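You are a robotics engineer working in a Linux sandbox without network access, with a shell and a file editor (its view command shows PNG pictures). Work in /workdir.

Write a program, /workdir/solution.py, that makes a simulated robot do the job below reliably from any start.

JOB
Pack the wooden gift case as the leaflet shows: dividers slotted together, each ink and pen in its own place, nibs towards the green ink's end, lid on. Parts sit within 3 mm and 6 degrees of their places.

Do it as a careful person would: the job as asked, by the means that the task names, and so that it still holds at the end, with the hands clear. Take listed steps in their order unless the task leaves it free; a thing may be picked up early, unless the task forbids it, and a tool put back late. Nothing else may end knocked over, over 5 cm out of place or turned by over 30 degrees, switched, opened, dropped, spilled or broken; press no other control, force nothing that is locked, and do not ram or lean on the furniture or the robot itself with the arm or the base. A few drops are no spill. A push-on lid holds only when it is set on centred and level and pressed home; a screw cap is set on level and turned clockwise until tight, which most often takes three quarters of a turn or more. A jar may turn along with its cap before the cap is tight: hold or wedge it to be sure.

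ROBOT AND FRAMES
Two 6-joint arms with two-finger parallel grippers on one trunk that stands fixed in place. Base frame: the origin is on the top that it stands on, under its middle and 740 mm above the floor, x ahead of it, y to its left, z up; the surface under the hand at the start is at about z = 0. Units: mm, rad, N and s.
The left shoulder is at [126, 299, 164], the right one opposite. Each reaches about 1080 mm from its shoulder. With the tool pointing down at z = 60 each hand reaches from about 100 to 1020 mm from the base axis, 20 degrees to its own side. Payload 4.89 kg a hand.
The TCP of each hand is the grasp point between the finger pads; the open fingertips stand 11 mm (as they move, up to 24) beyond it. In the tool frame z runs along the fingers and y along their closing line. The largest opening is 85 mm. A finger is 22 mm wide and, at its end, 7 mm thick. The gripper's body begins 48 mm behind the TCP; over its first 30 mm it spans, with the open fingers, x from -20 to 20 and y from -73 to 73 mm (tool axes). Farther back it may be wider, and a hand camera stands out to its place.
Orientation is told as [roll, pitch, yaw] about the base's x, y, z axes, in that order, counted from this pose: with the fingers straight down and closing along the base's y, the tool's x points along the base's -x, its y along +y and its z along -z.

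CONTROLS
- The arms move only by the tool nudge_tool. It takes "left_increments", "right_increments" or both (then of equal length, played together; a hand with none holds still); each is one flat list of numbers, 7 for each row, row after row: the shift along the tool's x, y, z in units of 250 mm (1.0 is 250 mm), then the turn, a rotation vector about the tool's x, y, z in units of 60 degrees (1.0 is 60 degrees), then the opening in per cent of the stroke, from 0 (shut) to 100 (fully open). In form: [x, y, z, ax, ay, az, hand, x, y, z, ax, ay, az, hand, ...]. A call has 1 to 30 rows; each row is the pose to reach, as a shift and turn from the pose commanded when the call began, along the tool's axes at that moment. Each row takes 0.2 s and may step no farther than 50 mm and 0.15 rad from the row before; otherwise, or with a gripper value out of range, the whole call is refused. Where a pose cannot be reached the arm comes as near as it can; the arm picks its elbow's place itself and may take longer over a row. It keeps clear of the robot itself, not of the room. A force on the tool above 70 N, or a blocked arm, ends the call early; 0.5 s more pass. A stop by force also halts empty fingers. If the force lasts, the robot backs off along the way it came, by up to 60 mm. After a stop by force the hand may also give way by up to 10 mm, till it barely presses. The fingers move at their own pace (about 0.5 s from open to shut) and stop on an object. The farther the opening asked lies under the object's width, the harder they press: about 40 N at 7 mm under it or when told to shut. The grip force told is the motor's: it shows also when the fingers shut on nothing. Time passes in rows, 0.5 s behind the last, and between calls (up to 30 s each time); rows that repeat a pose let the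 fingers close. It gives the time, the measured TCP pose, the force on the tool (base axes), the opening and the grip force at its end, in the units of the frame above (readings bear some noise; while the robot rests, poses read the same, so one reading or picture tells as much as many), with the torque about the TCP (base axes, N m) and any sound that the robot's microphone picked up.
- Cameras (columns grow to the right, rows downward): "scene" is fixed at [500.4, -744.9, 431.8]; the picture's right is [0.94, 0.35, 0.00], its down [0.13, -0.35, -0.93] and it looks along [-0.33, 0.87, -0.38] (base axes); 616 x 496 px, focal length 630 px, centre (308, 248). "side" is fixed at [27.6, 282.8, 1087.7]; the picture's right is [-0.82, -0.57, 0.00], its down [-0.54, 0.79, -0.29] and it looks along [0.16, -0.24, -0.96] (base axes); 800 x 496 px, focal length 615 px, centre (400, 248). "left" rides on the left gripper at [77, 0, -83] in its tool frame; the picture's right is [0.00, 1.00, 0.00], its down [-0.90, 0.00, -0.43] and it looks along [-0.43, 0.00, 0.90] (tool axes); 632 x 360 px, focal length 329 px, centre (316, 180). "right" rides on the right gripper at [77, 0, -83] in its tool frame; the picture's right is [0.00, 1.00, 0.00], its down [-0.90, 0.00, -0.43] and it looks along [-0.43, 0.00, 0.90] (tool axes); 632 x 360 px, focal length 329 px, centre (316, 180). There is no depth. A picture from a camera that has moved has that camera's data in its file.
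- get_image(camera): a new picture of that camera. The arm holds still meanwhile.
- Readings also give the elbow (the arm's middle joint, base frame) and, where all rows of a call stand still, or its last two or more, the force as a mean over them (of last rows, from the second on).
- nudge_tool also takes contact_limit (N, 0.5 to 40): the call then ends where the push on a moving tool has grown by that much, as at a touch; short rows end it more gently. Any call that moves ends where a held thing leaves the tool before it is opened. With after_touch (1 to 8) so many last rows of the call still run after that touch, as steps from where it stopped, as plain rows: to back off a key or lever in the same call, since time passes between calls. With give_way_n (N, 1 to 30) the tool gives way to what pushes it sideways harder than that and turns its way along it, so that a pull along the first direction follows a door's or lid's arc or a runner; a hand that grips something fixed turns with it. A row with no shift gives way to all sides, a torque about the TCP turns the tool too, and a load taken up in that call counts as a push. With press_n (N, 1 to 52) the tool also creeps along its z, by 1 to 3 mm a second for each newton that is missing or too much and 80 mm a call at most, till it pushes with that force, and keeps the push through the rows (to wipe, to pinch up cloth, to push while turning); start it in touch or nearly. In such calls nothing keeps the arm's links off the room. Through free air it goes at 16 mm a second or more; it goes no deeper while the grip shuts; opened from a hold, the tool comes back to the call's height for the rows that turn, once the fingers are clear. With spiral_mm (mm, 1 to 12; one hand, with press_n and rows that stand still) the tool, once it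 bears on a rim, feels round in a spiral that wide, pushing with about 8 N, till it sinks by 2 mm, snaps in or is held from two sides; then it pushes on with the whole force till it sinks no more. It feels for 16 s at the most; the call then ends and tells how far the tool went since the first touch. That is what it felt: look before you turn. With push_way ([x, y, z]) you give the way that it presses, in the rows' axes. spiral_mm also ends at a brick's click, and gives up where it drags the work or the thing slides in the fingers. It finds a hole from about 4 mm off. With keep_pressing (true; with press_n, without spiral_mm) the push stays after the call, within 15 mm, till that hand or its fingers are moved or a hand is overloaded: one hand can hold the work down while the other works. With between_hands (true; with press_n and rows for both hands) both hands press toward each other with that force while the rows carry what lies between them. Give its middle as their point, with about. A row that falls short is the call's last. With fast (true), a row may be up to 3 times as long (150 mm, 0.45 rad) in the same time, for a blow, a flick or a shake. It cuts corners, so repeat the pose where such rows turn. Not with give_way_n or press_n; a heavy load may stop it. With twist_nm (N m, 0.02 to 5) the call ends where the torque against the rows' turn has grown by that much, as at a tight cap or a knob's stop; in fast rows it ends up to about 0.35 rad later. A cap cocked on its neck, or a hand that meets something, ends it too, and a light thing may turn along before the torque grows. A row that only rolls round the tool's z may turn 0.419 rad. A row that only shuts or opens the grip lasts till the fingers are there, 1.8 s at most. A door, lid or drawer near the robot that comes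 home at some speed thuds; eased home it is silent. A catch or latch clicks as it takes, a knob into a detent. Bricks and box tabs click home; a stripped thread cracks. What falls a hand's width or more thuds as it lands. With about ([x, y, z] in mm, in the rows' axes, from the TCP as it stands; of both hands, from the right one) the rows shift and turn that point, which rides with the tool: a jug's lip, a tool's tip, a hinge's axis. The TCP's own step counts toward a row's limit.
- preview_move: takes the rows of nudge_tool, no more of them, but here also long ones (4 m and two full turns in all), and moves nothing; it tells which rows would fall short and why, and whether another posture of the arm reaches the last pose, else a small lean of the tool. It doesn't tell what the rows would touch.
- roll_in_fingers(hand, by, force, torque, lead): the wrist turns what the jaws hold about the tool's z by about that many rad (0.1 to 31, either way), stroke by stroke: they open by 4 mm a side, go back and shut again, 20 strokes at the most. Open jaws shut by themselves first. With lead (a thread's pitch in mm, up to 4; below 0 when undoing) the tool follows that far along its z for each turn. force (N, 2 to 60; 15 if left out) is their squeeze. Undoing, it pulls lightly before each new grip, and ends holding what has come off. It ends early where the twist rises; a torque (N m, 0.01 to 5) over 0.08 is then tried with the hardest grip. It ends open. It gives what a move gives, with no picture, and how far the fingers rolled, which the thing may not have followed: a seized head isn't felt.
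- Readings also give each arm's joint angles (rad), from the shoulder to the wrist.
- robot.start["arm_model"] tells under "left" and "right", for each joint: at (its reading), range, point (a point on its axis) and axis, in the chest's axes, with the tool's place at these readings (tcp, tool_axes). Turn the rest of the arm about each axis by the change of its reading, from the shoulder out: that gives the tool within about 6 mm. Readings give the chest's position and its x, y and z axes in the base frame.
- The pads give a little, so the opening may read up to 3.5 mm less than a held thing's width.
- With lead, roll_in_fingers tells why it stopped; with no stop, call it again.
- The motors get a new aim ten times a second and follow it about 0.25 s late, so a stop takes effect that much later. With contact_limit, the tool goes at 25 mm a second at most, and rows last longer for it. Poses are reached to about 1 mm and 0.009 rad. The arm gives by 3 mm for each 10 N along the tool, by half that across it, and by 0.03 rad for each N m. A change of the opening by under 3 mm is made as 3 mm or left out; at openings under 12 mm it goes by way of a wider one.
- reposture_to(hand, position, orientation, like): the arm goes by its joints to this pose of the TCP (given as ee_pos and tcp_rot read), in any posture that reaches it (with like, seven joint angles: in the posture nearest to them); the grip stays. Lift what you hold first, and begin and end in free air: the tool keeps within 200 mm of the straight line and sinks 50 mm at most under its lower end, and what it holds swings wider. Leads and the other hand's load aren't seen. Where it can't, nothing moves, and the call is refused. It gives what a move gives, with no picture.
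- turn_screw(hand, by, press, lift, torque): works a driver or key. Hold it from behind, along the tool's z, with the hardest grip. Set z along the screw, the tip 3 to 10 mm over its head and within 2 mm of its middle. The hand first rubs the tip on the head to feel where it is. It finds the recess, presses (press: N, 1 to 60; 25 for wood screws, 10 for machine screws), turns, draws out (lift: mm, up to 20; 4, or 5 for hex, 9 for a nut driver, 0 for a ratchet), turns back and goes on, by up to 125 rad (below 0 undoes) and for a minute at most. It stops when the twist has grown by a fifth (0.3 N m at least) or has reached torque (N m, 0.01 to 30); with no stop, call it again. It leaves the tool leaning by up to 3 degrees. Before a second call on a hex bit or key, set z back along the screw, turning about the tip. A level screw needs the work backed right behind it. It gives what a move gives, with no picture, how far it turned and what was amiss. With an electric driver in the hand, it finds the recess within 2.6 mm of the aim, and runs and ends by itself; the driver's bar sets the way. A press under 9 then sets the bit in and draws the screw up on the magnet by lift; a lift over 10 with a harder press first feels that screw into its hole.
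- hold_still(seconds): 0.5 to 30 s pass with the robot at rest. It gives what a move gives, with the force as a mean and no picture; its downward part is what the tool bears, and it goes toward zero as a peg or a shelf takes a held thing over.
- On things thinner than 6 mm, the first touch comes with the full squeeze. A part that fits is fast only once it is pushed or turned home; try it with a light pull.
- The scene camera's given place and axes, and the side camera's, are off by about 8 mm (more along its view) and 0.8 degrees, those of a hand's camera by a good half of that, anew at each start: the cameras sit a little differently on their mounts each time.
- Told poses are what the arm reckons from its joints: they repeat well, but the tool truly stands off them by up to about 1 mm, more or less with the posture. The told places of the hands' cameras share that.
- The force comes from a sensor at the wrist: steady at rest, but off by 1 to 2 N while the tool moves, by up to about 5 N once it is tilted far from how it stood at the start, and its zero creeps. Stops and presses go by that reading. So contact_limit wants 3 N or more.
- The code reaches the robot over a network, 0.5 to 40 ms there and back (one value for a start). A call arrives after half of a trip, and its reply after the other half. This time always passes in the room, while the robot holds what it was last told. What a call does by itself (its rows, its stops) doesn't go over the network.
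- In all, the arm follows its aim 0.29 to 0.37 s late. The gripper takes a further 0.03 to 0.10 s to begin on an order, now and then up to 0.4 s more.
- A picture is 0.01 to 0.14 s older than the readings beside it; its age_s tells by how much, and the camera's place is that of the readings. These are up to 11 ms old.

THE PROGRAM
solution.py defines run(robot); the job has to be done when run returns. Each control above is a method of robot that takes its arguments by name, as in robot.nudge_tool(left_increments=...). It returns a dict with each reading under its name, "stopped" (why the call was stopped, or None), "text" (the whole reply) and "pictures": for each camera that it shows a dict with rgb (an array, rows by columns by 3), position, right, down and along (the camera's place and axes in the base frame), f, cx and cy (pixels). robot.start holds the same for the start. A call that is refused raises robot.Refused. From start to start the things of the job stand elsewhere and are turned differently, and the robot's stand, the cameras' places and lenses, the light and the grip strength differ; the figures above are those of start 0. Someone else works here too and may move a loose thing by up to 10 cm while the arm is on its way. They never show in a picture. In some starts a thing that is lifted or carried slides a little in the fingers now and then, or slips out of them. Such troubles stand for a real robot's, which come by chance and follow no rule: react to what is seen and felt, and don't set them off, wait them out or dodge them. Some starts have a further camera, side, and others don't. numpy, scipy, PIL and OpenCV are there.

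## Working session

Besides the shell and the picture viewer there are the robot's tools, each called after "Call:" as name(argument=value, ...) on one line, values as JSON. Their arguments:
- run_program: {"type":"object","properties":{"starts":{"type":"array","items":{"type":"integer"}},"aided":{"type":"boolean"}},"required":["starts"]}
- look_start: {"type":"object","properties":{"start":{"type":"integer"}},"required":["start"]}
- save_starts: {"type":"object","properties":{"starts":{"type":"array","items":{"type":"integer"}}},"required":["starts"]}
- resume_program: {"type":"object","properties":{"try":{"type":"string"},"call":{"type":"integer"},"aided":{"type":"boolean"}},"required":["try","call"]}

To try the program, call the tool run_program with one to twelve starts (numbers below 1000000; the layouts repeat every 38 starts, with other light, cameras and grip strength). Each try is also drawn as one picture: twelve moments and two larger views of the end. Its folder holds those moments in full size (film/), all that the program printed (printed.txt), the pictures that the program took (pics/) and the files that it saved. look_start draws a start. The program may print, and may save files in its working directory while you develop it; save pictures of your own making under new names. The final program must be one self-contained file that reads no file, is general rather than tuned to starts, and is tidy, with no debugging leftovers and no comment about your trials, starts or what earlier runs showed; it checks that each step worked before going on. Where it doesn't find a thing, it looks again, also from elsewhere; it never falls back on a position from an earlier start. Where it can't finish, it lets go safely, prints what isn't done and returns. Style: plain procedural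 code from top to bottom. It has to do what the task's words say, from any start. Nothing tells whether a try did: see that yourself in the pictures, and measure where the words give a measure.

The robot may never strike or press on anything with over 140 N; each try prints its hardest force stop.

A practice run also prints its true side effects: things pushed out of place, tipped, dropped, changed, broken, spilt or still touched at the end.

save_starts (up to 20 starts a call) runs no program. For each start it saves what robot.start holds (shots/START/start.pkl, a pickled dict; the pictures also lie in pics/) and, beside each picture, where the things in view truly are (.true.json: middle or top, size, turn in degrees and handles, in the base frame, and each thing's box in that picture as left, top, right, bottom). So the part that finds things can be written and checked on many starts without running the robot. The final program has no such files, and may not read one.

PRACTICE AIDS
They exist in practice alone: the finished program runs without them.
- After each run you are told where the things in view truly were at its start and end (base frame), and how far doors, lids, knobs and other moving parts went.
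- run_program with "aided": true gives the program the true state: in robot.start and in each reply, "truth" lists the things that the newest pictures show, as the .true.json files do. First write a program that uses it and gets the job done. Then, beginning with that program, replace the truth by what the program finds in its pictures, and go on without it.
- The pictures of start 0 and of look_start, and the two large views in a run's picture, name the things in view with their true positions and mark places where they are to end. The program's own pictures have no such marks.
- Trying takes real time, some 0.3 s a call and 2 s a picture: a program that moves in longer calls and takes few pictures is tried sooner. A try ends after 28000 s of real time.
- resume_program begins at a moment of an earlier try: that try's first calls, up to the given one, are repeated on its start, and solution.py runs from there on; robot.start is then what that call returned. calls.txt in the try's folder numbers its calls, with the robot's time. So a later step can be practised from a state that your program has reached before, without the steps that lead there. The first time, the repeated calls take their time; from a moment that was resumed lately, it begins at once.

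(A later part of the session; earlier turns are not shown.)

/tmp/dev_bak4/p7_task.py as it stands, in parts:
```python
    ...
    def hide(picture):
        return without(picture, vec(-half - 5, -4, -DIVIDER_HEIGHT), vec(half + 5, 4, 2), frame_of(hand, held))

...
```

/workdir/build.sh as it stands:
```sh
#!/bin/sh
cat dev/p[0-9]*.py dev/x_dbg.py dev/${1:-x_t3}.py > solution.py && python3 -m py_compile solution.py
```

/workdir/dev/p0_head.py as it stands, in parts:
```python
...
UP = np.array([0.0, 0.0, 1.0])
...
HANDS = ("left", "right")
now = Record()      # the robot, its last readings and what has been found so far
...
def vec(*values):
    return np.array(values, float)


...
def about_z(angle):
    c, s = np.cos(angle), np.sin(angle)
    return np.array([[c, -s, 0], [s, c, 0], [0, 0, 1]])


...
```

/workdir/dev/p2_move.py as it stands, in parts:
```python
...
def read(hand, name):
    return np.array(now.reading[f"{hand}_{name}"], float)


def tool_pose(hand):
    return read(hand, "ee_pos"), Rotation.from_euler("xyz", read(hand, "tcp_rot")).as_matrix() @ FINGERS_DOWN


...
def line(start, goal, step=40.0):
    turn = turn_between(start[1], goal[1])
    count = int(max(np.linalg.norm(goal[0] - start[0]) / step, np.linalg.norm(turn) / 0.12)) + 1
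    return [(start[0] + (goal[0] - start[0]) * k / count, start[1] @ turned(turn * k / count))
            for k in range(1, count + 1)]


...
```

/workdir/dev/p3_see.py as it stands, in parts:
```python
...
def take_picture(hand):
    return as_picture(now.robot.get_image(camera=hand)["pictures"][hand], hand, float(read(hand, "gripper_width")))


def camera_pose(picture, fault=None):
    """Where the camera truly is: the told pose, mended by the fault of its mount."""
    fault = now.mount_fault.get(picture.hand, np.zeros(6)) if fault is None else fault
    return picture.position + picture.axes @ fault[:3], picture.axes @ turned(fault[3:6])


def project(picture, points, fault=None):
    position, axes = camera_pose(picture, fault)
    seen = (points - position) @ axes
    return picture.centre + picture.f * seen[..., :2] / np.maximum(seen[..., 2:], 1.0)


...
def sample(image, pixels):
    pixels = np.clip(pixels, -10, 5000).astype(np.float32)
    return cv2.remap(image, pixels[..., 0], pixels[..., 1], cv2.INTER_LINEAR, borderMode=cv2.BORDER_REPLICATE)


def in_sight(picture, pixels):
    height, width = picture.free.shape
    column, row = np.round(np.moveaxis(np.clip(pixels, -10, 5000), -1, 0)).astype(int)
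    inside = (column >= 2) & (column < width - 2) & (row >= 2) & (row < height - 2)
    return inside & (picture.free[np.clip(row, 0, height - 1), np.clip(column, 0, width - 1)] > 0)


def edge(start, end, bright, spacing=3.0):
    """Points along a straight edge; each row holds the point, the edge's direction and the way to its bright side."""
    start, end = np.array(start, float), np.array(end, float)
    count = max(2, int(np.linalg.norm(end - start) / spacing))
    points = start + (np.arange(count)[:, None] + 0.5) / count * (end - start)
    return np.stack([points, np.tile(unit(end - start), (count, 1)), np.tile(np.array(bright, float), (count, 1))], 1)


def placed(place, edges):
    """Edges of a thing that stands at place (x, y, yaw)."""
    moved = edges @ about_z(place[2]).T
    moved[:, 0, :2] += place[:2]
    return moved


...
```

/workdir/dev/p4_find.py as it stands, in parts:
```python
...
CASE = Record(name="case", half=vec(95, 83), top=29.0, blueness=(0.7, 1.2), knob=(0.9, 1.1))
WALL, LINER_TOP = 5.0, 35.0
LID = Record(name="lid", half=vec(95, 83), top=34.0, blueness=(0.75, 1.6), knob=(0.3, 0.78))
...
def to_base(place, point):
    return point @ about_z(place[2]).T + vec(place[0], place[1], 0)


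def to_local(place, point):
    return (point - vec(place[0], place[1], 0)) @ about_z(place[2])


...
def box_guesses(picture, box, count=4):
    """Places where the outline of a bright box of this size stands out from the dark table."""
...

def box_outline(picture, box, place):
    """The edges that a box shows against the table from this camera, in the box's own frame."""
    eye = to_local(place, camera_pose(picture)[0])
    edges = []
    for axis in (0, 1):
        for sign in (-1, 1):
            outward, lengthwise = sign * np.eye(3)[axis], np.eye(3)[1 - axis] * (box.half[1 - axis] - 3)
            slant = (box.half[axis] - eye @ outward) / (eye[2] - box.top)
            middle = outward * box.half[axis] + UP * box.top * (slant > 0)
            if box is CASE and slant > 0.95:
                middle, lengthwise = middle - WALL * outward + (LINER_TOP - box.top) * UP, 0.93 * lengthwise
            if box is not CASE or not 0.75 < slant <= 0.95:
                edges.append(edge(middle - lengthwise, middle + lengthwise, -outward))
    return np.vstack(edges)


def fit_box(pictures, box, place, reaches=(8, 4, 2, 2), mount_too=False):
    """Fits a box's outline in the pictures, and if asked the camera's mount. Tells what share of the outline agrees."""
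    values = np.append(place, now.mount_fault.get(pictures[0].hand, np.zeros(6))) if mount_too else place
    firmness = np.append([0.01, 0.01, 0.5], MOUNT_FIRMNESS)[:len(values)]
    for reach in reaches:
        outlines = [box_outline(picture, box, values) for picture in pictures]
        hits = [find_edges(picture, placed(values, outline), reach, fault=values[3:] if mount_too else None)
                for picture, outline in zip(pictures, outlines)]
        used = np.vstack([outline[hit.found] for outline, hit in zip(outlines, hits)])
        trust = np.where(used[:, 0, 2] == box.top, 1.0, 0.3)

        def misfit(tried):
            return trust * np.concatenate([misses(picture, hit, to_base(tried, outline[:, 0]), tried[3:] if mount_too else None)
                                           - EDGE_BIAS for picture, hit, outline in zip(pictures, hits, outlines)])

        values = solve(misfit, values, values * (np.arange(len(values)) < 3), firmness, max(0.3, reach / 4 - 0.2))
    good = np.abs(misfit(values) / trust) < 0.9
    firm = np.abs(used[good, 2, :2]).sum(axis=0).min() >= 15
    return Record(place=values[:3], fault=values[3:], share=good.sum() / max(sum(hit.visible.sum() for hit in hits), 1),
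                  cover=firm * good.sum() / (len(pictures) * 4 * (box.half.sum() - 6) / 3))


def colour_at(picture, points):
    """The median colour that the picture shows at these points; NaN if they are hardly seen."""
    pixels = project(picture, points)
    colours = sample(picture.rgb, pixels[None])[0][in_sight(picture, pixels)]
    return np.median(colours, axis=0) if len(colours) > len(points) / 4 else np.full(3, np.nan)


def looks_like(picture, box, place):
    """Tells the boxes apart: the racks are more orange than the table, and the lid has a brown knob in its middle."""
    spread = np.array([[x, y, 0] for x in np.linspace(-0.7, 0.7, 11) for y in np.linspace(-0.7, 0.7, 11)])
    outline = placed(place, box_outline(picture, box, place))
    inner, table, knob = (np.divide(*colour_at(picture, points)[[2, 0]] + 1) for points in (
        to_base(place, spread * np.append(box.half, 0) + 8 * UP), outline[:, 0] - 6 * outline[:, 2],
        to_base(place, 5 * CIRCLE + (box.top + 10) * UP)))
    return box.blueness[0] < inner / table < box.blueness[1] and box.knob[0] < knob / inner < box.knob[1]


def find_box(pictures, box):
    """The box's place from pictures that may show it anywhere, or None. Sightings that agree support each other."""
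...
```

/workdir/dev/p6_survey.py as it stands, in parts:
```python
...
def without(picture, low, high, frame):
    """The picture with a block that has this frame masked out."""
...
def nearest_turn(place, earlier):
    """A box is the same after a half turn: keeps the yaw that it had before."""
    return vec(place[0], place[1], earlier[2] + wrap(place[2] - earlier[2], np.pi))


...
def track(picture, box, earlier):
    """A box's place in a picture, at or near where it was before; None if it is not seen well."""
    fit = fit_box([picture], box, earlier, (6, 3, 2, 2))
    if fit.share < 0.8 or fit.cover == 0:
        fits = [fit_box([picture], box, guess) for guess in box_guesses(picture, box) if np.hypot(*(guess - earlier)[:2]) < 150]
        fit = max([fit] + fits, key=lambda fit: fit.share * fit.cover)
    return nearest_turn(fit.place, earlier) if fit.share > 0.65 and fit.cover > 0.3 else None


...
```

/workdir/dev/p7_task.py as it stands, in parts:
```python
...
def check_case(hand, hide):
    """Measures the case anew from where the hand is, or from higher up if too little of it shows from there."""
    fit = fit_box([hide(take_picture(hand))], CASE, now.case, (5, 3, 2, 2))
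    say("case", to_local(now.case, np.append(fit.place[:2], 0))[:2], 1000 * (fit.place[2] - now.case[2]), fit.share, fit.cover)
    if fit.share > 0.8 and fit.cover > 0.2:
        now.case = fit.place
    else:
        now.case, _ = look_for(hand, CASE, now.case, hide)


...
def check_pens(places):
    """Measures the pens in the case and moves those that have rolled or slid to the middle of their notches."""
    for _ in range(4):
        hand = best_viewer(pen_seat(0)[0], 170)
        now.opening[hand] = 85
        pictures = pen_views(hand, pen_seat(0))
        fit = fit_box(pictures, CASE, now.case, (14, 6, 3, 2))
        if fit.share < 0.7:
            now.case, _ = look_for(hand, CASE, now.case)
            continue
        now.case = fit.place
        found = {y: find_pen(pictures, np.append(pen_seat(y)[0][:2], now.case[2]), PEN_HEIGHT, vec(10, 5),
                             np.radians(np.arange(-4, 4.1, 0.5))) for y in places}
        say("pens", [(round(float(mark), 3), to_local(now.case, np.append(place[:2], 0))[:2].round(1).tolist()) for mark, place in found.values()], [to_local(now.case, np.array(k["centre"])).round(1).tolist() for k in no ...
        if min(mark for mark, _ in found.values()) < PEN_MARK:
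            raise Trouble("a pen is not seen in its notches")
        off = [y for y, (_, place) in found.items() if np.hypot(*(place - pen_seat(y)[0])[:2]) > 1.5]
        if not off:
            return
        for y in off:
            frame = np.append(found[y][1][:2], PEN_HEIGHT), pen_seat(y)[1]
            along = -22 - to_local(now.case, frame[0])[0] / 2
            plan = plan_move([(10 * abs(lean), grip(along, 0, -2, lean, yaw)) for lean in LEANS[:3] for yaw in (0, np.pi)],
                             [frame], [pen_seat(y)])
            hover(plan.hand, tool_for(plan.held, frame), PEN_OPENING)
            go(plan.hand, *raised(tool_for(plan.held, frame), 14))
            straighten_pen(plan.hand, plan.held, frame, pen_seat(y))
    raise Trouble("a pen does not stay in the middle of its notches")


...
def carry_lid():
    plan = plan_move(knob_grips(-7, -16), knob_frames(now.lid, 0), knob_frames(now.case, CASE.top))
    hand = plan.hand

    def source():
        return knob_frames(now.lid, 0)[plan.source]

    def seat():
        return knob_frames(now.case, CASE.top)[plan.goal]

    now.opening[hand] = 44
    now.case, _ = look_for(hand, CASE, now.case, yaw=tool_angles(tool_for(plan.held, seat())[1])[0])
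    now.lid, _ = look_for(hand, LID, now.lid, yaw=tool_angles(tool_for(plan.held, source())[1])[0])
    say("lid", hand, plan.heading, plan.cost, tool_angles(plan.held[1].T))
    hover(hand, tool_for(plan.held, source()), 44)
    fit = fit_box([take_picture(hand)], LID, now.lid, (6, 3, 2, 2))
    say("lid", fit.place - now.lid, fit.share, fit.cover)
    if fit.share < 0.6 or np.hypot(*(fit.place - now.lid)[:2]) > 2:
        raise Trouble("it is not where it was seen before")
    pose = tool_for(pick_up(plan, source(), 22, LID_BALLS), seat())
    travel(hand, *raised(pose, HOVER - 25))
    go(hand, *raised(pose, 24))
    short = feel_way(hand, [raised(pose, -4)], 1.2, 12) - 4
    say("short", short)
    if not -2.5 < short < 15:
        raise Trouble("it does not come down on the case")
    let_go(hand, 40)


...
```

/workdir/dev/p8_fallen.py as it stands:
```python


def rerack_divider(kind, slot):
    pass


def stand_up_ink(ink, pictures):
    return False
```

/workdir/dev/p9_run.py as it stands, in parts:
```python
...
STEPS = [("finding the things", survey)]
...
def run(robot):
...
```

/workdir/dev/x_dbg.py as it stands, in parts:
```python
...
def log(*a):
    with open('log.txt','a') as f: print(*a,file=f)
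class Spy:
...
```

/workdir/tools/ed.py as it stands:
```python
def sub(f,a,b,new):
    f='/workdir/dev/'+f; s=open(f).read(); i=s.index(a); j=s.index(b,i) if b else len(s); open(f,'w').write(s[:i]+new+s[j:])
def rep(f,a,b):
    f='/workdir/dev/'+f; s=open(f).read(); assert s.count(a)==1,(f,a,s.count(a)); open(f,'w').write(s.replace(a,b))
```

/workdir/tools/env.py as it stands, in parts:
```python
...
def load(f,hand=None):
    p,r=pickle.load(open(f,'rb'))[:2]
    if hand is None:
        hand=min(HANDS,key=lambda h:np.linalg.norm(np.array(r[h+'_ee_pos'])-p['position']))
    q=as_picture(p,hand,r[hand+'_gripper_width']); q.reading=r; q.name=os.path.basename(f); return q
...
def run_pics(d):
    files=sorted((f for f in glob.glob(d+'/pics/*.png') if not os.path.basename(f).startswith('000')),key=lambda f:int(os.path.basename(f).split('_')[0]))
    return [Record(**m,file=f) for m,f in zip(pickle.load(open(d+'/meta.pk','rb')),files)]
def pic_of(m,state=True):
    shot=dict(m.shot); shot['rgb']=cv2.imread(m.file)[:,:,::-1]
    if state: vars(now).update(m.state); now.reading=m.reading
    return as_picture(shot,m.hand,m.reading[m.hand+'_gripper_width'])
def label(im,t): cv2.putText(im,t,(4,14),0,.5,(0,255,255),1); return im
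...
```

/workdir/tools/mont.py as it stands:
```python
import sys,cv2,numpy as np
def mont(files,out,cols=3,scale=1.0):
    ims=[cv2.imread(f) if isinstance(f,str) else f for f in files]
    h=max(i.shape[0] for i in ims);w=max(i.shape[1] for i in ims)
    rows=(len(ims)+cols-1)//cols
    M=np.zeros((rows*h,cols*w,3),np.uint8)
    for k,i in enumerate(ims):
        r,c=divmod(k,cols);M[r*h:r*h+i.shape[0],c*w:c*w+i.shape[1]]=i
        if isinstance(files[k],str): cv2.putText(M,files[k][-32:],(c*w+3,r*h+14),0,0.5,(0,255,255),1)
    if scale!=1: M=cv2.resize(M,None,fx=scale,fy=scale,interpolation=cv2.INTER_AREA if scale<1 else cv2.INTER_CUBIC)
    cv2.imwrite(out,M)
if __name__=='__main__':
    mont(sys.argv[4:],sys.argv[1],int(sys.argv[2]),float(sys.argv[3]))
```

View /workdir/view/a.png

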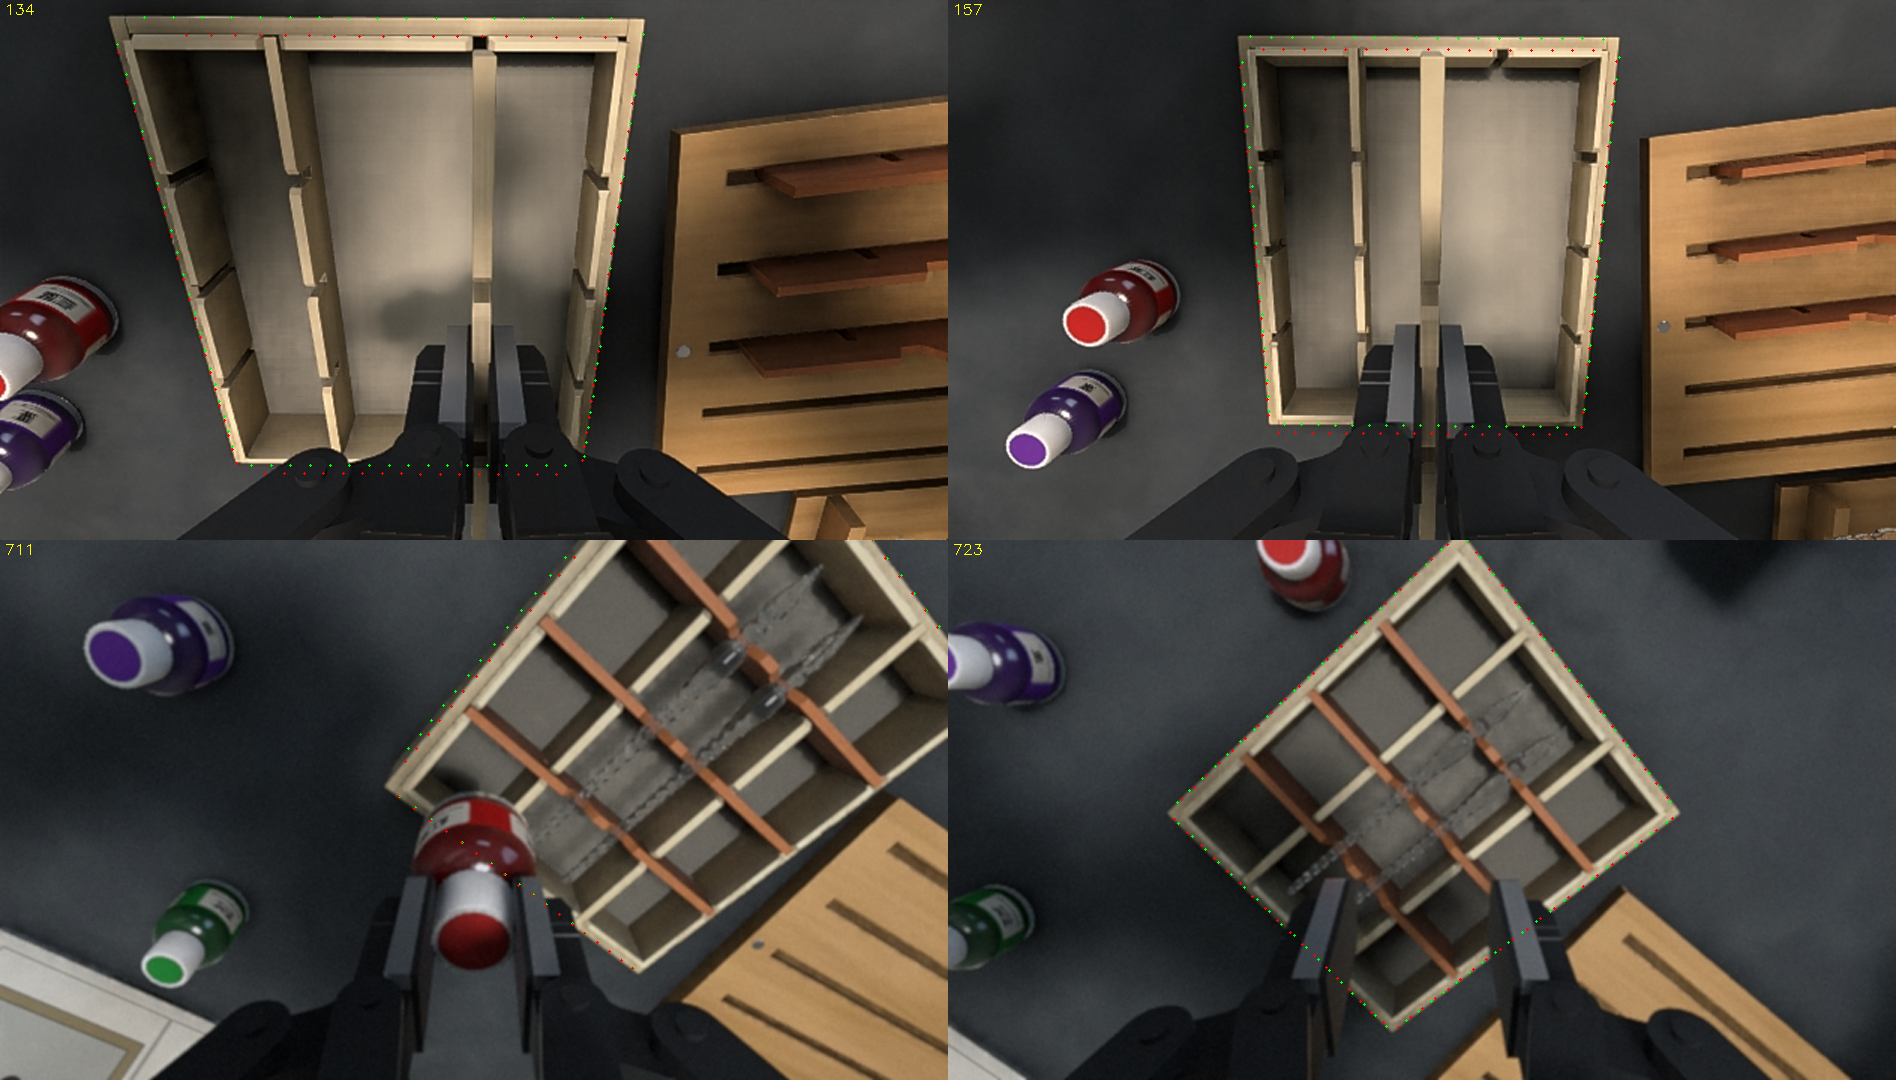

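```bash
cd /workdir && cat > /tmp/mk.py <<'E'
exec(open('/workdir/tools/env.py').read())
# test set: pictures with the case in view, with its true place
S=[]
for d in sorted(glob.glob('runs/015_*')+glob.glob('runs/019_*')+glob.glob('runs/020_*')+glob.glob('runs/012_*')):
    if not os.path.exists(d+'/meta.pk'): continue
    for m in run_pics(d):
        if len(m.state.get('mount_fault',{}))<2 or not m.truth or 'lid' in m.tag and m.state['load'][m.hand] is not None: continue
        c=[k for k in m.truth if 'case' in k['name']]
        if not c: continue
        try: p=pic_of(m)
        except Exception as e: continue
        T=nearest_turn(vec(*c[0]['centre'][:2],np.radians(c[0]['yaw'])),now.case)
        if np.hypot(*(tool_pose(m.hand)[0]-T)[:2])>115 or np.hypot(*(T-now.case)[:2])>12: continue
        if any('window' in k['name'] for k in m.truth): continue
        if abs(T[2]-now.case[2])<0.011: T[2]=now.case[2]
        S.append((d,m,T))
pickle.dump(S,open('/tmp/caseset.pk','wb')); print(len(S))
E
python3 /tmp/mk.py; cat > /tmp/t.py <<'E'
exec(open('/workdir/tools/env.py').read())
S=pickle.load(open('/tmp/caseset.pk','rb'))
# profile across each side at height 35 and 29, binned by how the side is seen
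off=np.arange(-16,6.1,0.5)
import collections
B=collections.defaultdict(list)
for d,m,T in S[::2]:
    p=pic_of(m); eye=to_local(T,camera_pose(p)[0]); g=np.log(p.grey+12)
    for axis in (0,1):
        for sign in (-1,1):
            out=sign*np.eye(3)[axis]; ln=np.eye(3)[1-axis]
            slant=(CASE.half[axis]-eye@out)/(eye[2]-29)
            pts=to_base(T,(CASE.half[axis]+off)[:,None,None]*out+np.linspace(-1,1,50)[:,None]*ln*(CASE.half[1-axis]-12)+35*UP)
            px=project(p,pts); ok=in_sight(p,px).all(axis=0)
            if ok.sum()<15: continue
            v=sample(g,px)[:,ok]; prof=np.median(v[2:]-v[:-2],axis=1)
            B[int(np.floor(slant*4))].append(prof)
rows=[]
for k in sorted(B):
    a=np.array(B[k]); print(k/4,len(a),'liner edge at',np.round(np.median(off[1:-1][:22][a[:,:22].argmax(1)]),1),'contrast pct',np.round(np.percentile(a[:,9:18].max(1),[5,20,50]),2))
    im=np.clip(128+a[np.random.default_rng(0).choice(len(a),30)]*250,0,255).astype(np.uint8)
    im=cv2.cvtColor(cv2.resize(im,None,fx=10,fy=3,interpolation=cv2.INTER_NEAREST),cv2.COLOR_GRAY2BGR)
    for o in (-9,-5,0): x=int((o+15.5)*20+5); cv2.line(im,(x,0),(x,8),(0,0,255),1)
    rows.append(label(im,str(k/4)))
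while len(rows)%2: rows.append(rows[0]*0)
cv2.imwrite('view/a.png',np.hstack([np.vstack(rows[:len(rows)//2]),np.vstack(rows[len(rows)//2:])]))
E
python3 /tmp/t.py
```

```text
747
-0.5 3 liner edge at -8.5 contrast pct [0.55 0.63 0.79]
-0.25 97 liner edge at -9.5 contrast pct [0.47 0.68 0.88]
0.0 165 liner edge at -9.5 contrast pct [0.49 0.63 0.82]
0.25 406 liner edge at -9.0 contrast pct [0.05 0.37 0.58]
0.5 256 liner edge at -9.0 contrast pct [0.24 0.35 0.52]
0.75 142 liner edge at -9.0 contrast pct [0.07 0.34 0.43]
1.0 58 liner edge at -9.0 contrast pct [0.06 0.29 0.39]
1.25 28 liner edge at -9.0 contrast pct [0.21 0.24 0.3 ]
1.5 17 liner edge at -9.0 contrast pct [0.11 0.21 0.29]
1.75 8 liner edge at -9.2 contrast pct [0.09 0.19 0.22]
```

View /workdir/view/a.png

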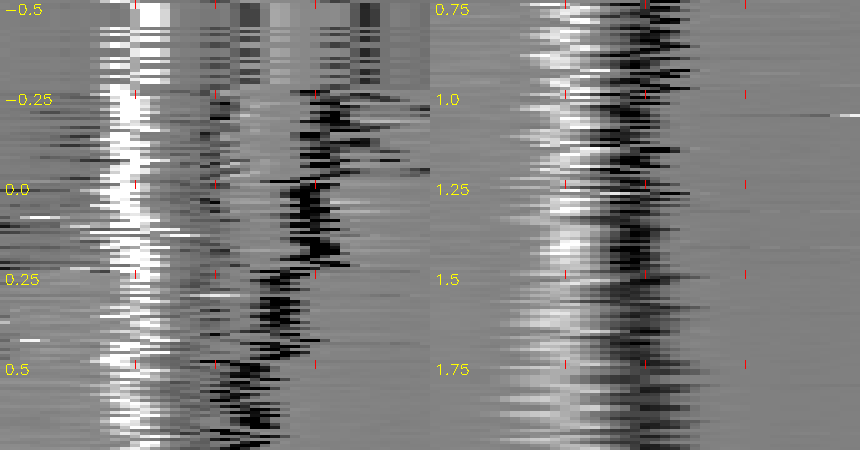

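```bash
cd /workdir && cat > /tmp/e.py <<'E'
exec(open('/workdir/tools/ed.py').read())
sub('p4_find.py','def box_outline','def fit_box','''def box_outline(picture, box, place):
    """The edges that a box shows against the table, in its own frame. The case also shows its liner's inner edge."""
    eye = to_local(place, camera_pose(picture)[0])
    edges = []
    for axis in (0, 1):
        for sign in (-1, 1):
            outward, half = sign * np.eye(3)[axis], box.half[axis]
            slant = (half - eye @ outward) / (eye[2] - box.top)     # above 0 where the outer face is hidden
            lines = [(0, box.top * (slant > 0), -outward)] if box is not CASE or 0 < slant < 0.75 else []
            if box is CASE:
                lines += [(WALL + LINER, LINER_TOP, outward)] + [(WALL, LINER_TOP, -outward)] * int(slant > 0.95)
            for inset, height, bright in lines:
                middle, lengthwise = outward * (half - inset) + height * UP, np.eye(3)[1 - axis] * (box.half[1 - axis] - inset - 3)
                edges.append(edge(middle - lengthwise, middle + lengthwise, bright))
    return np.vstack(edges)


def slide_box(pictures, box, place, reach):
    """Slides a box along its x and then its y, by up to reach, to where its edges show the most contrast."""
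    shifts = np.arange(-reach, reach + 0.1, 0.5)
    for axis in (0, 1):
        way, marks = about_z(place[2])[:, axis], 0
        for picture in pictures:
            outline = box_outline(picture, box, place)
            edges = placed(place, outline[outline[:, 2, axis] != 0])
            dark, bright = (project(picture, edges[:, 0] + side * edges[:, 2] + shifts[:, None, None] * way) for side in (-1, 1))
            rise = np.log((sample(picture.grey, bright) + 12) / (sample(picture.grey, dark) + 12))
            marks = marks + (rise.clip(-0.2, 0.6) * in_sight(picture, dark) * in_sight(picture, bright)).sum(axis=1)
        place = place + shifts[np.argmax(marks - 1e-6 * np.abs(shifts))] * way
    return place


''')
rep('p4_find.py','WALL, LINER_TOP = 5.0, 35.0','WALL, LINER, LINER_TOP = 5.0, 4.0, 35.0')
rep('p4_find.py','np.where(used[:, 0, 2] == box.top, 1.0, 0.3)','np.where(used[:, 0, 2] > 0, 1.0, 0.3)')
rep('p4_find.py','''cover=firm * good.sum() / (len(pictures) * 4 * (box.half.sum() - 6) / 3))''','''cover=firm * good.sum() / sum(len(outline) for outline in outlines))''')
rep('p4_find.py','''    outline = placed(place, box_outline(picture, box, place))
''','''    outline = placed(place, box_outline(picture, LID if box is CASE else box, place))
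''')
E
python3 /tmp/e.py; cat > /tmp/t.py <<'E'
exec(open('/workdir/tools/env.py').read())
S=pickle.load(open('/tmp/caseset.pk','rb')); rng=np.random.default_rng(0); R=[]
for d,m,T in S:
    p=pic_of(m)
    if now.load[m.hand] is not None:
        L=now.load[m.hand]; P,A=tool_pose(m.hand); p=without(p,(L[:,:3]-L[:,3:]*0.6).min(0),(L[:,:3]+L[:,3:]*0.6).max(0),(P,A)) if len(L)<9 else p
    a=fit_box([p],CASE,slide_box([p],CASE,T+[*rng.uniform(-5,5,2),rng.normal(0,0.005)],9),(3,2,2))
    b=fit_box([p],CASE,T,(3,2,2))
    R.append([*to_local(T,vec(*a.place[:2],0))[:2],np.hypot(*(a.place-b.place)[:2]),a.share,a.cover,(a.place[2]-T[2])*1000])
R=np.array(R); np.save('/tmp/R.npy',R)
e=np.hypot(R[:,0],R[:,1]); print('err pct',np.percentile(e,[50,90,99,100]).round(2),'share',np.percentile(R[:,3],[0,1,5,20,50]).round(2),'cover',np.percentile(R[:,4],[0,1,5,20,50]).round(2))
print('bias',R[:,:2].mean(0), 'yaw',np.percentile(np.abs(R[:,5]),[50,90,99]))
for k in np.argsort(-e)[:16]: print(S[k][0],S[k][1].n,S[k][1].tag,R[k].round(2))
E
python3 /tmp/t.py
```

```text
err pct [ 0.73  1.33 10.96 13.92] share [0.3  0.42 0.64 0.78 0.91] cover [0.   0.24 0.37 0.47 0.62]
bias [-0.02611853  0.17091656] yaw [0.76915877 3.96795306 9.11996798]
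runs/012_start7 402 set_lid [12.28  6.57 14.83  0.42  0.35 -3.21]
runs/015_start0 396 set_lid [ 8.12 10.12  8.27  0.32  0.26 -0.89]
runs/015_start2 389 set_lid [ 3.02 11.73 15.46  0.42  0.33 -6.4 ]
runs/012_start8 377 set_lid [-7.    9.6   8.43  0.34  0.27 -0.37]
runs/015_start8 370 set_lid [-7.22  8.69  8.4   0.33  0.26 -1.26]
runs/015_start10 468 set_lid [ 1.24 11.18 14.55  0.3   0.22 -0.93]
runs/019_start1 501 set_lid [-0.88 11.1  14.93  0.39  0.31  1.44]
runs/015_start14 389 set_lid [ 3.39 10.49 11.27  0.44  0.34  0.33]
runs/015_start13 388 set_lid [ -2.68 -10.55  10.76   0.45   0.36   1.02]
runs/015_start12 389 set_lid [ -3.28 -10.27   7.25   0.45   0.35  -4.41]
runs/012_start5 417 set_lid [-2.26 10.38  6.18  0.44  0.34 -0.33]
runs/012_start4 384 set_lid [  0.49 -10.27   6.31   0.42   0.33   1.82]
runs/015_start1 371 set_lid [ -0.41 -10.27   6.04   0.32   0.25   0.9 ]
runs/012_start2 427 set_lid [ 2.72 -9.67  5.71  0.44  0.34  1.21]
runs/015_start9 94 set_divider [-1.8   2.04  0.01  0.89  0.69 -1.53]
runs/015_start9 126 set_divider [-2.01  1.23  0.01  0.85  0.67  0.05]
```

```bash
cd /workdir && cat > /tmp/t.py <<'E'
exec(open('/workdir/tools/env.py').read())
S=pickle.load(open('/tmp/caseset.pk','rb')); rng=np.random.default_rng(0)
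def ev(d,faults):
    R=[]
    for dd,m,T in S:
        if dd!=d or m.tag=='set_lid': continue
        p=pic_of(m); now.mount_fault=faults or now.mount_fault
        a=fit_box([p],CASE,slide_box([p],CASE,T+[*rng.uniform(-5,5,2),rng.normal(0,0.005)],9),(3,2,2))
        R.append([*(a.place-T)[:2],a.share,m.n])
    return np.array(R)
for d in dict.fromkeys(s[0] for s in S):
    M=run_pics(d); F={}; sh=[]
    for h in HANDS:
        C=[m for m in M if m.hand==h and 'case' in m.state and h not in m.state['mount_fault'] and 'lid' in m.state]
        P=[pic_of(m) for m in C]; place=now.case; now.mount_fault={}
        places=[place]+[q for q in (find_box([p],CASE) for p in P[:3]) if q is not None]
        fit=max((fit_box(P,CASE,q,(10,6,3,2,2),mount_too=True) for q in places),key=lambda f:f.share); F[h]=fit.fault; sh.append(round(float(fit.share),2))
    old=M[-1].state['mount_fault']
    A,B=ev(d,None),ev(d,F); ea,eb=np.hypot(*A[:,:2].T),np.hypot(*B[:,:2].T)
    print(d[5:],len(A),sh,'old',np.percentile(ea,[50,100]).round(2),'new',np.percentile(eb,[50,100]).round(2),'share',np.percentile(B[:,2],[0,50]).round(2),'dF',(F['left']-old['left']).round(3)[:3])
E
python3 /tmp/t.py
```

```text
012_start2 48 [0.94, 0.95] old [0.94 1.74] new [0.85 4.59] share [0.67 0.88] dF [-0.007  0.01   0.374]
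012_start4 43 [0.94, 0.94] old [0.77 1.62] new [0.8  1.65] share [0.58 0.9 ] dF [-0.024 -0.047  0.157]
012_start5 46 [0.94, 0.95] old [1.01 1.53] new [1.   1.52] share [0.61 0.9 ] dF [ 0.005 -0.257 -0.071]
012_start7 44 [0.94, 0.94] old [0.52 1.8 ] new [0.6  1.78] share [0.6 0.9] dF [0.025 0.223 0.264]
012_start8 44 [0.94, 0.95] old [0.68 1.37] new [0.69 1.45] share [0.52 0.91] dF [ 0.013 -0.059  0.15 ]
015_start0 43 [0.94, 0.94] old [0.64 1.29] new [0.63 1.43] share [0.64 0.9 ] dF [-0.051 -0.043  0.086]
015_start1 39 [0.94, 0.95] old [0.55 1.29] new [0.55 1.24] share [0.58 0.89] dF [-0.177  0.099  0.353]
015_start10 52 [0.96, 0.95] old [1.01 1.64] new [0.99 1.59] share [0.63 0.92] dF [0.049 0.017 0.242]
015_start12 43 [0.95, 0.95] old [0.6  2.29] new [0.59 2.32] share [0.61 0.9 ] dF [ 0.024 -0.041  0.004]
015_start13 39 [0.91, 0.94] old [0.76 1.74] new [0.76 1.85] share [0.62 0.87] dF [-0.057 -0.032  0.184]
015_start14 43 [0.95, 0.95] old [0.95 1.39] new [0.95 1.43] share [0.59 0.9 ] dF [-0.074  0.077  0.304]
015_start2 41 [0.94, 0.95] old [0.72 1.43] new [0.67 1.19] share [0.68 0.84] dF [-0.204 -0.033  0.389]
015_start8 36 [0.94, 0.95] old [0.44 1.92] new [0.43 1.9 ] share [0.52 0.91] dF [0.016 0.027 0.144]
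015_start9 19 [0.93, 0.95] old [1.96 2.72] new [1.94 2.6 ] share [0.63 0.91] dF [-0.008  0.054  0.231]
019_start1 42 [0.94, 0.95] old [0.36 1.19] new [0.35 1.47] share [0.66 0.89] dF [-0.079 -0.081  0.297]
020_start10 54 [0.96, 0.94] old [0.8  1.58] new [0.8  1.57] share [0.67 0.93] dF [ 0.03  -0.142  0.225]
020_start8 41 [0.94, 0.95] old [0.43 1.33] new [0.4  1.33] share [0.4  0.91] dF [ 0.035 -0.144  0.125]
```

```bash
cd /workdir && cat > /tmp/t.py <<'E'
exec(open('/workdir/tools/env.py').read())
S=pickle.load(open('/tmp/caseset.pk','rb')); rng=np.random.default_rng(1)
G,B=[],[]
for d,m,T in S:
    if m.tag=='set_lid': continue
    p=pic_of(m); L=now.load[m.hand]
    if L is not None:
        P,A=tool_pose(m.hand)
        lo,hi=(L[:,:3]-L[:,3:]).min(0),(L[:,:3]+L[:,3:]).max(0)
        if len(L)==9: lo[1],hi[1]=-4,4
        p=without(p,lo,hi,(P,A))
    ref=fit_box([p],CASE,T,(3,2,2))
    for k in range(3):
        a=fit_box([p],CASE,slide_box([p],CASE,T+[*rng.uniform(-5,5,2),rng.normal(0,0.005)],9),(3,2,2))
        e=np.hypot(*(a.place-ref.place)[:2]); G.append((e,a.share,a.cover))
        if e>1 or a.share<0.6 and k==0: print(d[5:],m.n,m.tag,np.round(G[-1],2),round(ref.share,2))
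    ang=rng.uniform(0,7); a=fit_box([p],CASE,slide_box([p],CASE,T+[*(rng.uniform(10,40)*vec(np.cos(ang),np.sin(ang))),0],9),(3,2,2))
    if np.hypot(*(a.place-ref.place)[:2])>2: B.append((a.share,a.cover))
G,B=np.array(G),np.array(B)
print('good share',np.percentile(G[:,1],[0,1,5,20,50]).round(2),'cover',np.percentile(G[:,2],[0,1,5,50]).round(2))
print('bad share',len(B),np.percentile(B[:,0],[50,80,90,95,99,100]).round(2))
E
python3 /tmp/t.py
```

```text
012_start7 150 set_divider [0.11 0.58 0.39] 0.57
012_start7 164 set_divider [0.02 0.55 0.36] 0.56
012_start8 138 set_divider [1.05 0.69 0.48] 0.69
012_start8 219 set_pen [15.25  0.48  0.  ] 0.92
012_start8 283 set_ink [0.01 0.56 0.24] 0.56
012_start8 290 set_ink [0.   0.52 0.24] 0.52
015_start1 297 set_ink [13.21  0.62  0.  ] 0.81
015_start14 118 set_divider [1.45 0.78 0.57] 0.81
015_start14 297 set_ink [0.   0.59 0.33] 0.59
015_start2 164 set_divider [1.16 0.64 0.44] 0.65
015_start8 278 set_ink [0.   0.59 0.25] 0.59
015_start8 285 set_ink [0.   0.58 0.26] 0.58
015_start9 167 set_divider [0.   0.59 0.41] 0.59
019_start1 197 set_divider [0.   0.57 0.39] 0.57
020_start8 419 set_ink [0.01 0.39 0.2 ] 0.39
020_start8 430 set_ink [0.02 0.38 0.2 ] 0.38
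good share [0.38 0.58 0.67 0.79 0.91] cover [0.   0.24 0.36 0.61]
bad share 652 [0.35 0.54 0.66 0.72 0.79 0.89]
```

```bash
cd /workdir && cat > /tmp/e.py <<'E'
exec(open('/workdir/tools/ed.py').read())
rep('p4_find.py','def colour_at','''def refit_box(pictures, box, earlier):
    """Fits a box that stands within a few mm of where it stood before."""
    return fit_box(pictures, box, slide_box(pictures, box, earlier, 8), (3, 2, 2))


def colour_at''')
rep('p6_survey.py','''    fit = fit_box([picture], box, earlier, (6, 3, 2, 2))
''','''    fit = refit_box([picture], box, earlier)
''')
rep('p6_survey.py','''fits = [fit_box([picture], box, guess) for guess in box_guesses(picture, box) if''','''fits = [refit_box([picture], box, fit_box([picture], box, guess).place) for guess in box_guesses(picture, box)
                if''')
rep('p7_task.py','fit_box([hide(take_picture(hand))], CASE, now.case, (5, 3, 2, 2))','refit_box([hide(take_picture(hand))], CASE, now.case)')
rep('p7_task.py','fit.share > 0.8 and fit.cover > 0.2','fit.share > 0.7 and fit.cover > 0.2')
rep('p7_task.py','''fit_box(pictures, CASE, now.case, (14, 6, 3, 2))
        if fit.share < 0.7:''','''refit_box(pictures, CASE, now.case)
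        if fit.share < 0.65:''')
rep('p7_task.py','fit_box([take_picture(hand)], LID, now.lid, (6, 3, 2, 2))','refit_box([take_picture(hand)], LID, now.lid)')
E
python3 /tmp/e.py; cat > /tmp/t.py <<'E'
exec(open('/workdir/tools/env.py').read())
from multiprocessing import Pool
def one(d):
    M=run_pics(d); first=[m for m in M if 'case' not in m.state][:9]
    P=[pic_of(m) for m in first]; now.mount_fault={}
    tr={k['name']:k for m in M[:30] for k in (m.truth or [])}
    c=tr['wooden gift case']; T=vec(*c['centre'][:2],np.radians(c['yaw']))
    right=[p for p in P if p.hand=='right']; left=[p for p in P if p.hand=='left']
    a=find_box(left+right,CASE)
    sc=[]
    for p in P:
        f=fit_box([p],CASE,T,mount_too=True); sc.append(round(float(f.share*f.cover),2))
    return d[5:],None if a is None else (nearest_turn(a,T)-T).round(2),sc
D=[d for d in sorted(glob.glob('runs/01[5-9]_*')+glob.glob('runs/02*')+glob.glob('runs/012_*')) if os.path.exists(d+'/meta.pk')]
with Pool(2) as pool:
    for r in pool.imap(one,D): print(*r)
E
OMP_NUM_THREADS=1 python3 /tmp/t.py
```

```text
012_start2 [-2.5  -3.09  0.  ] [0.0, 0.0, 0.0, 0.88, 0.25, 0.92, 0.44, 0.88, 0.85]
012_start4 [ 1.2   3.03 -0.  ] [0.0, 0.0, 0.13, 0.75, 0.2, 0.91, 0.53, 0.65, 0.77]
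012_start5 [-0.55 -1.37 -0.01] [0.0, 0.26, 0.2, 0.61, 0.0, 0.44, 0.96, 0.28, 0.6]
012_start6 [ 2.69 -3.22 -0.  ] [0.0, 0.0, 0.0, 0.21, 0.73, 0.33, 0.0, 0.88, 0.46]
012_start7 [-0.3  -3.46 -0.01] [0.0, 0.0, 0.0, 0.64, 0.0, 0.83, 0.61, 0.37, 0.6]
012_start8 [ 4.41  1.35 -0.01] [0.0, 0.0, 0.0, 0.89, 0.69, 0.33, 0.0, 0.86, 0.94]
015_start0 [-2.22  0.03 -0.  ] [0.0, 0.0, 0.0, 0.83, 0.38, 0.51, 0.0, 0.91, 0.86]
015_start1 [ 4.27 -2.95 -0.  ] [0.15, 0.52, 0.86, 0.95, 0.46, 0.0, 0.52, 0.46, 0.93]
015_start10 [-2.53  1.97 -0.01] [0.0, 0.13, 0.38, 0.92, 0.38, 0.32, 0.35, 0.64, 0.95]
015_start11 [6.01 4.43 0.  ] [0.0, 0.26, 0.32, 0.77, 0.2, 0.29, 0.53, 0.0, 0.85]
015_start12 [ 0.02 -3.99 -0.01] [0.0, 0.0, 0.0, 0.5, 0.0, 0.5, 0.51, 0.64, 0.79]
015_start13 [-2.14 -8.22 -0.01] [0.0, 0.2, 0.3, 0.81, 0.18, 0.59, 0.5, 0.45, 0.82]
015_start14 [0.75 2.84 0.01] [0.0, 0.0, 0.0, 0.61, 0.0, 0.89, 0.53, 0.32, 0.63]
015_start2 [-2.75 -3.08  0.  ] [0.0, 0.0, 0.0, 0.89, 0.28, 0.94, 0.43, 0.87, 0.86]
015_start3 [-2.35 -0.8  -0.  ] [0.0, 0.0, 0.0, 0.6, 0.0, 0.49, 0.7, 0.44, 0.7]
015_start6 [ 2.74 -3.39 -0.  ] [0.0, 0.0, 0.0, 0.23, 0.71, 0.24, 0.0, 0.88, 0.45]
015_start8 [ 4.61  1.06 -0.01] [0.0, 0.0, 0.0, 0.87, 0.64, 0.33, 0.0, 0.89, 0.94]
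015_start9 [-2.38  1.25 -0.01] [0.0, 0.27, 0.19, 0.62, 0.0, 0.75, 0.95, 0.32, 0.58]
016_start11 [6.46 4.61 0.  ] [0.0, 0.25, 0.32, 0.77, 0.19, 0.28, 0.53, 0.0, 0.84]
016_start15 [-3.64  1.19 -0.  ] [0.0, 0.0, 0.0, 0.74, 0.66, 0.59, 0.0, 0.94, 0.8]
016_start3 [-1.95 -0.77 -0.  ] [0.0, 0.0, 0.0, 0.6, 0.0, 0.51, 0.71, 0.43, 0.7]
016_start6 [ 2.58 -3.57 -0.  ] [0.0, 0.0, 0.0, 0.24, 0.7, 0.25, 0.0, 0.87, 0.44]
017_start3 [-2.26 -0.77 -0.  ] [0.0, 0.0, 0.0, 0.6, 0.0, 0.5, 0.72, 0.44, 0.7]
018_start11 [6.17 4.69 0.  ] [0.0, 0.25, 0.31, 0.79, 0.19, 0.28, 0.53, 0.0, 0.84]
018_start15 [-3.85  1.05 -0.  ] [0.0, 0.0, 0.0, 0.72, 0.66, 0.59, 0.0, 0.92, 0.78]
018_start16 [ 3.97 -6.44  0.02] [0.0, 0.23, 0.24, 0.63, 0.0, 0.61, 0.69, 0.32, 0.6]
018_start17 [ 4.93 -3.57 -0.01] [0.0, 0.23, 0.24, 0.82, 0.0, 0.79, 0.82, 0.27, 0.73]
018_start6 [ 2.4  -3.26 -0.  ] [0.0, 0.0, 0.0, 0.27, 0.69, 0.28, 0.0, 0.9, 0.45]
019_start1 [ 4.46 -2.68 -0.  ] [0.17, 0.52, 0.91, 0.94, 0.45, 0.0, 0.53, 0.45, 0.94]
020_start10 [-2.46  1.87 -0.01] [0.0, 0.12, 0.39, 0.91, 0.39, 0.32, 0.35, 0.68, 0.95]
020_start8 [ 4.44  1.08 -0.01] [0.0, 0.0, 0.0, 0.88, 0.67, 0.33, 0.09, 0.88, 0.93]
```

```bash
cd /workdir && ./build.sh
```

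```text
(no output)
```

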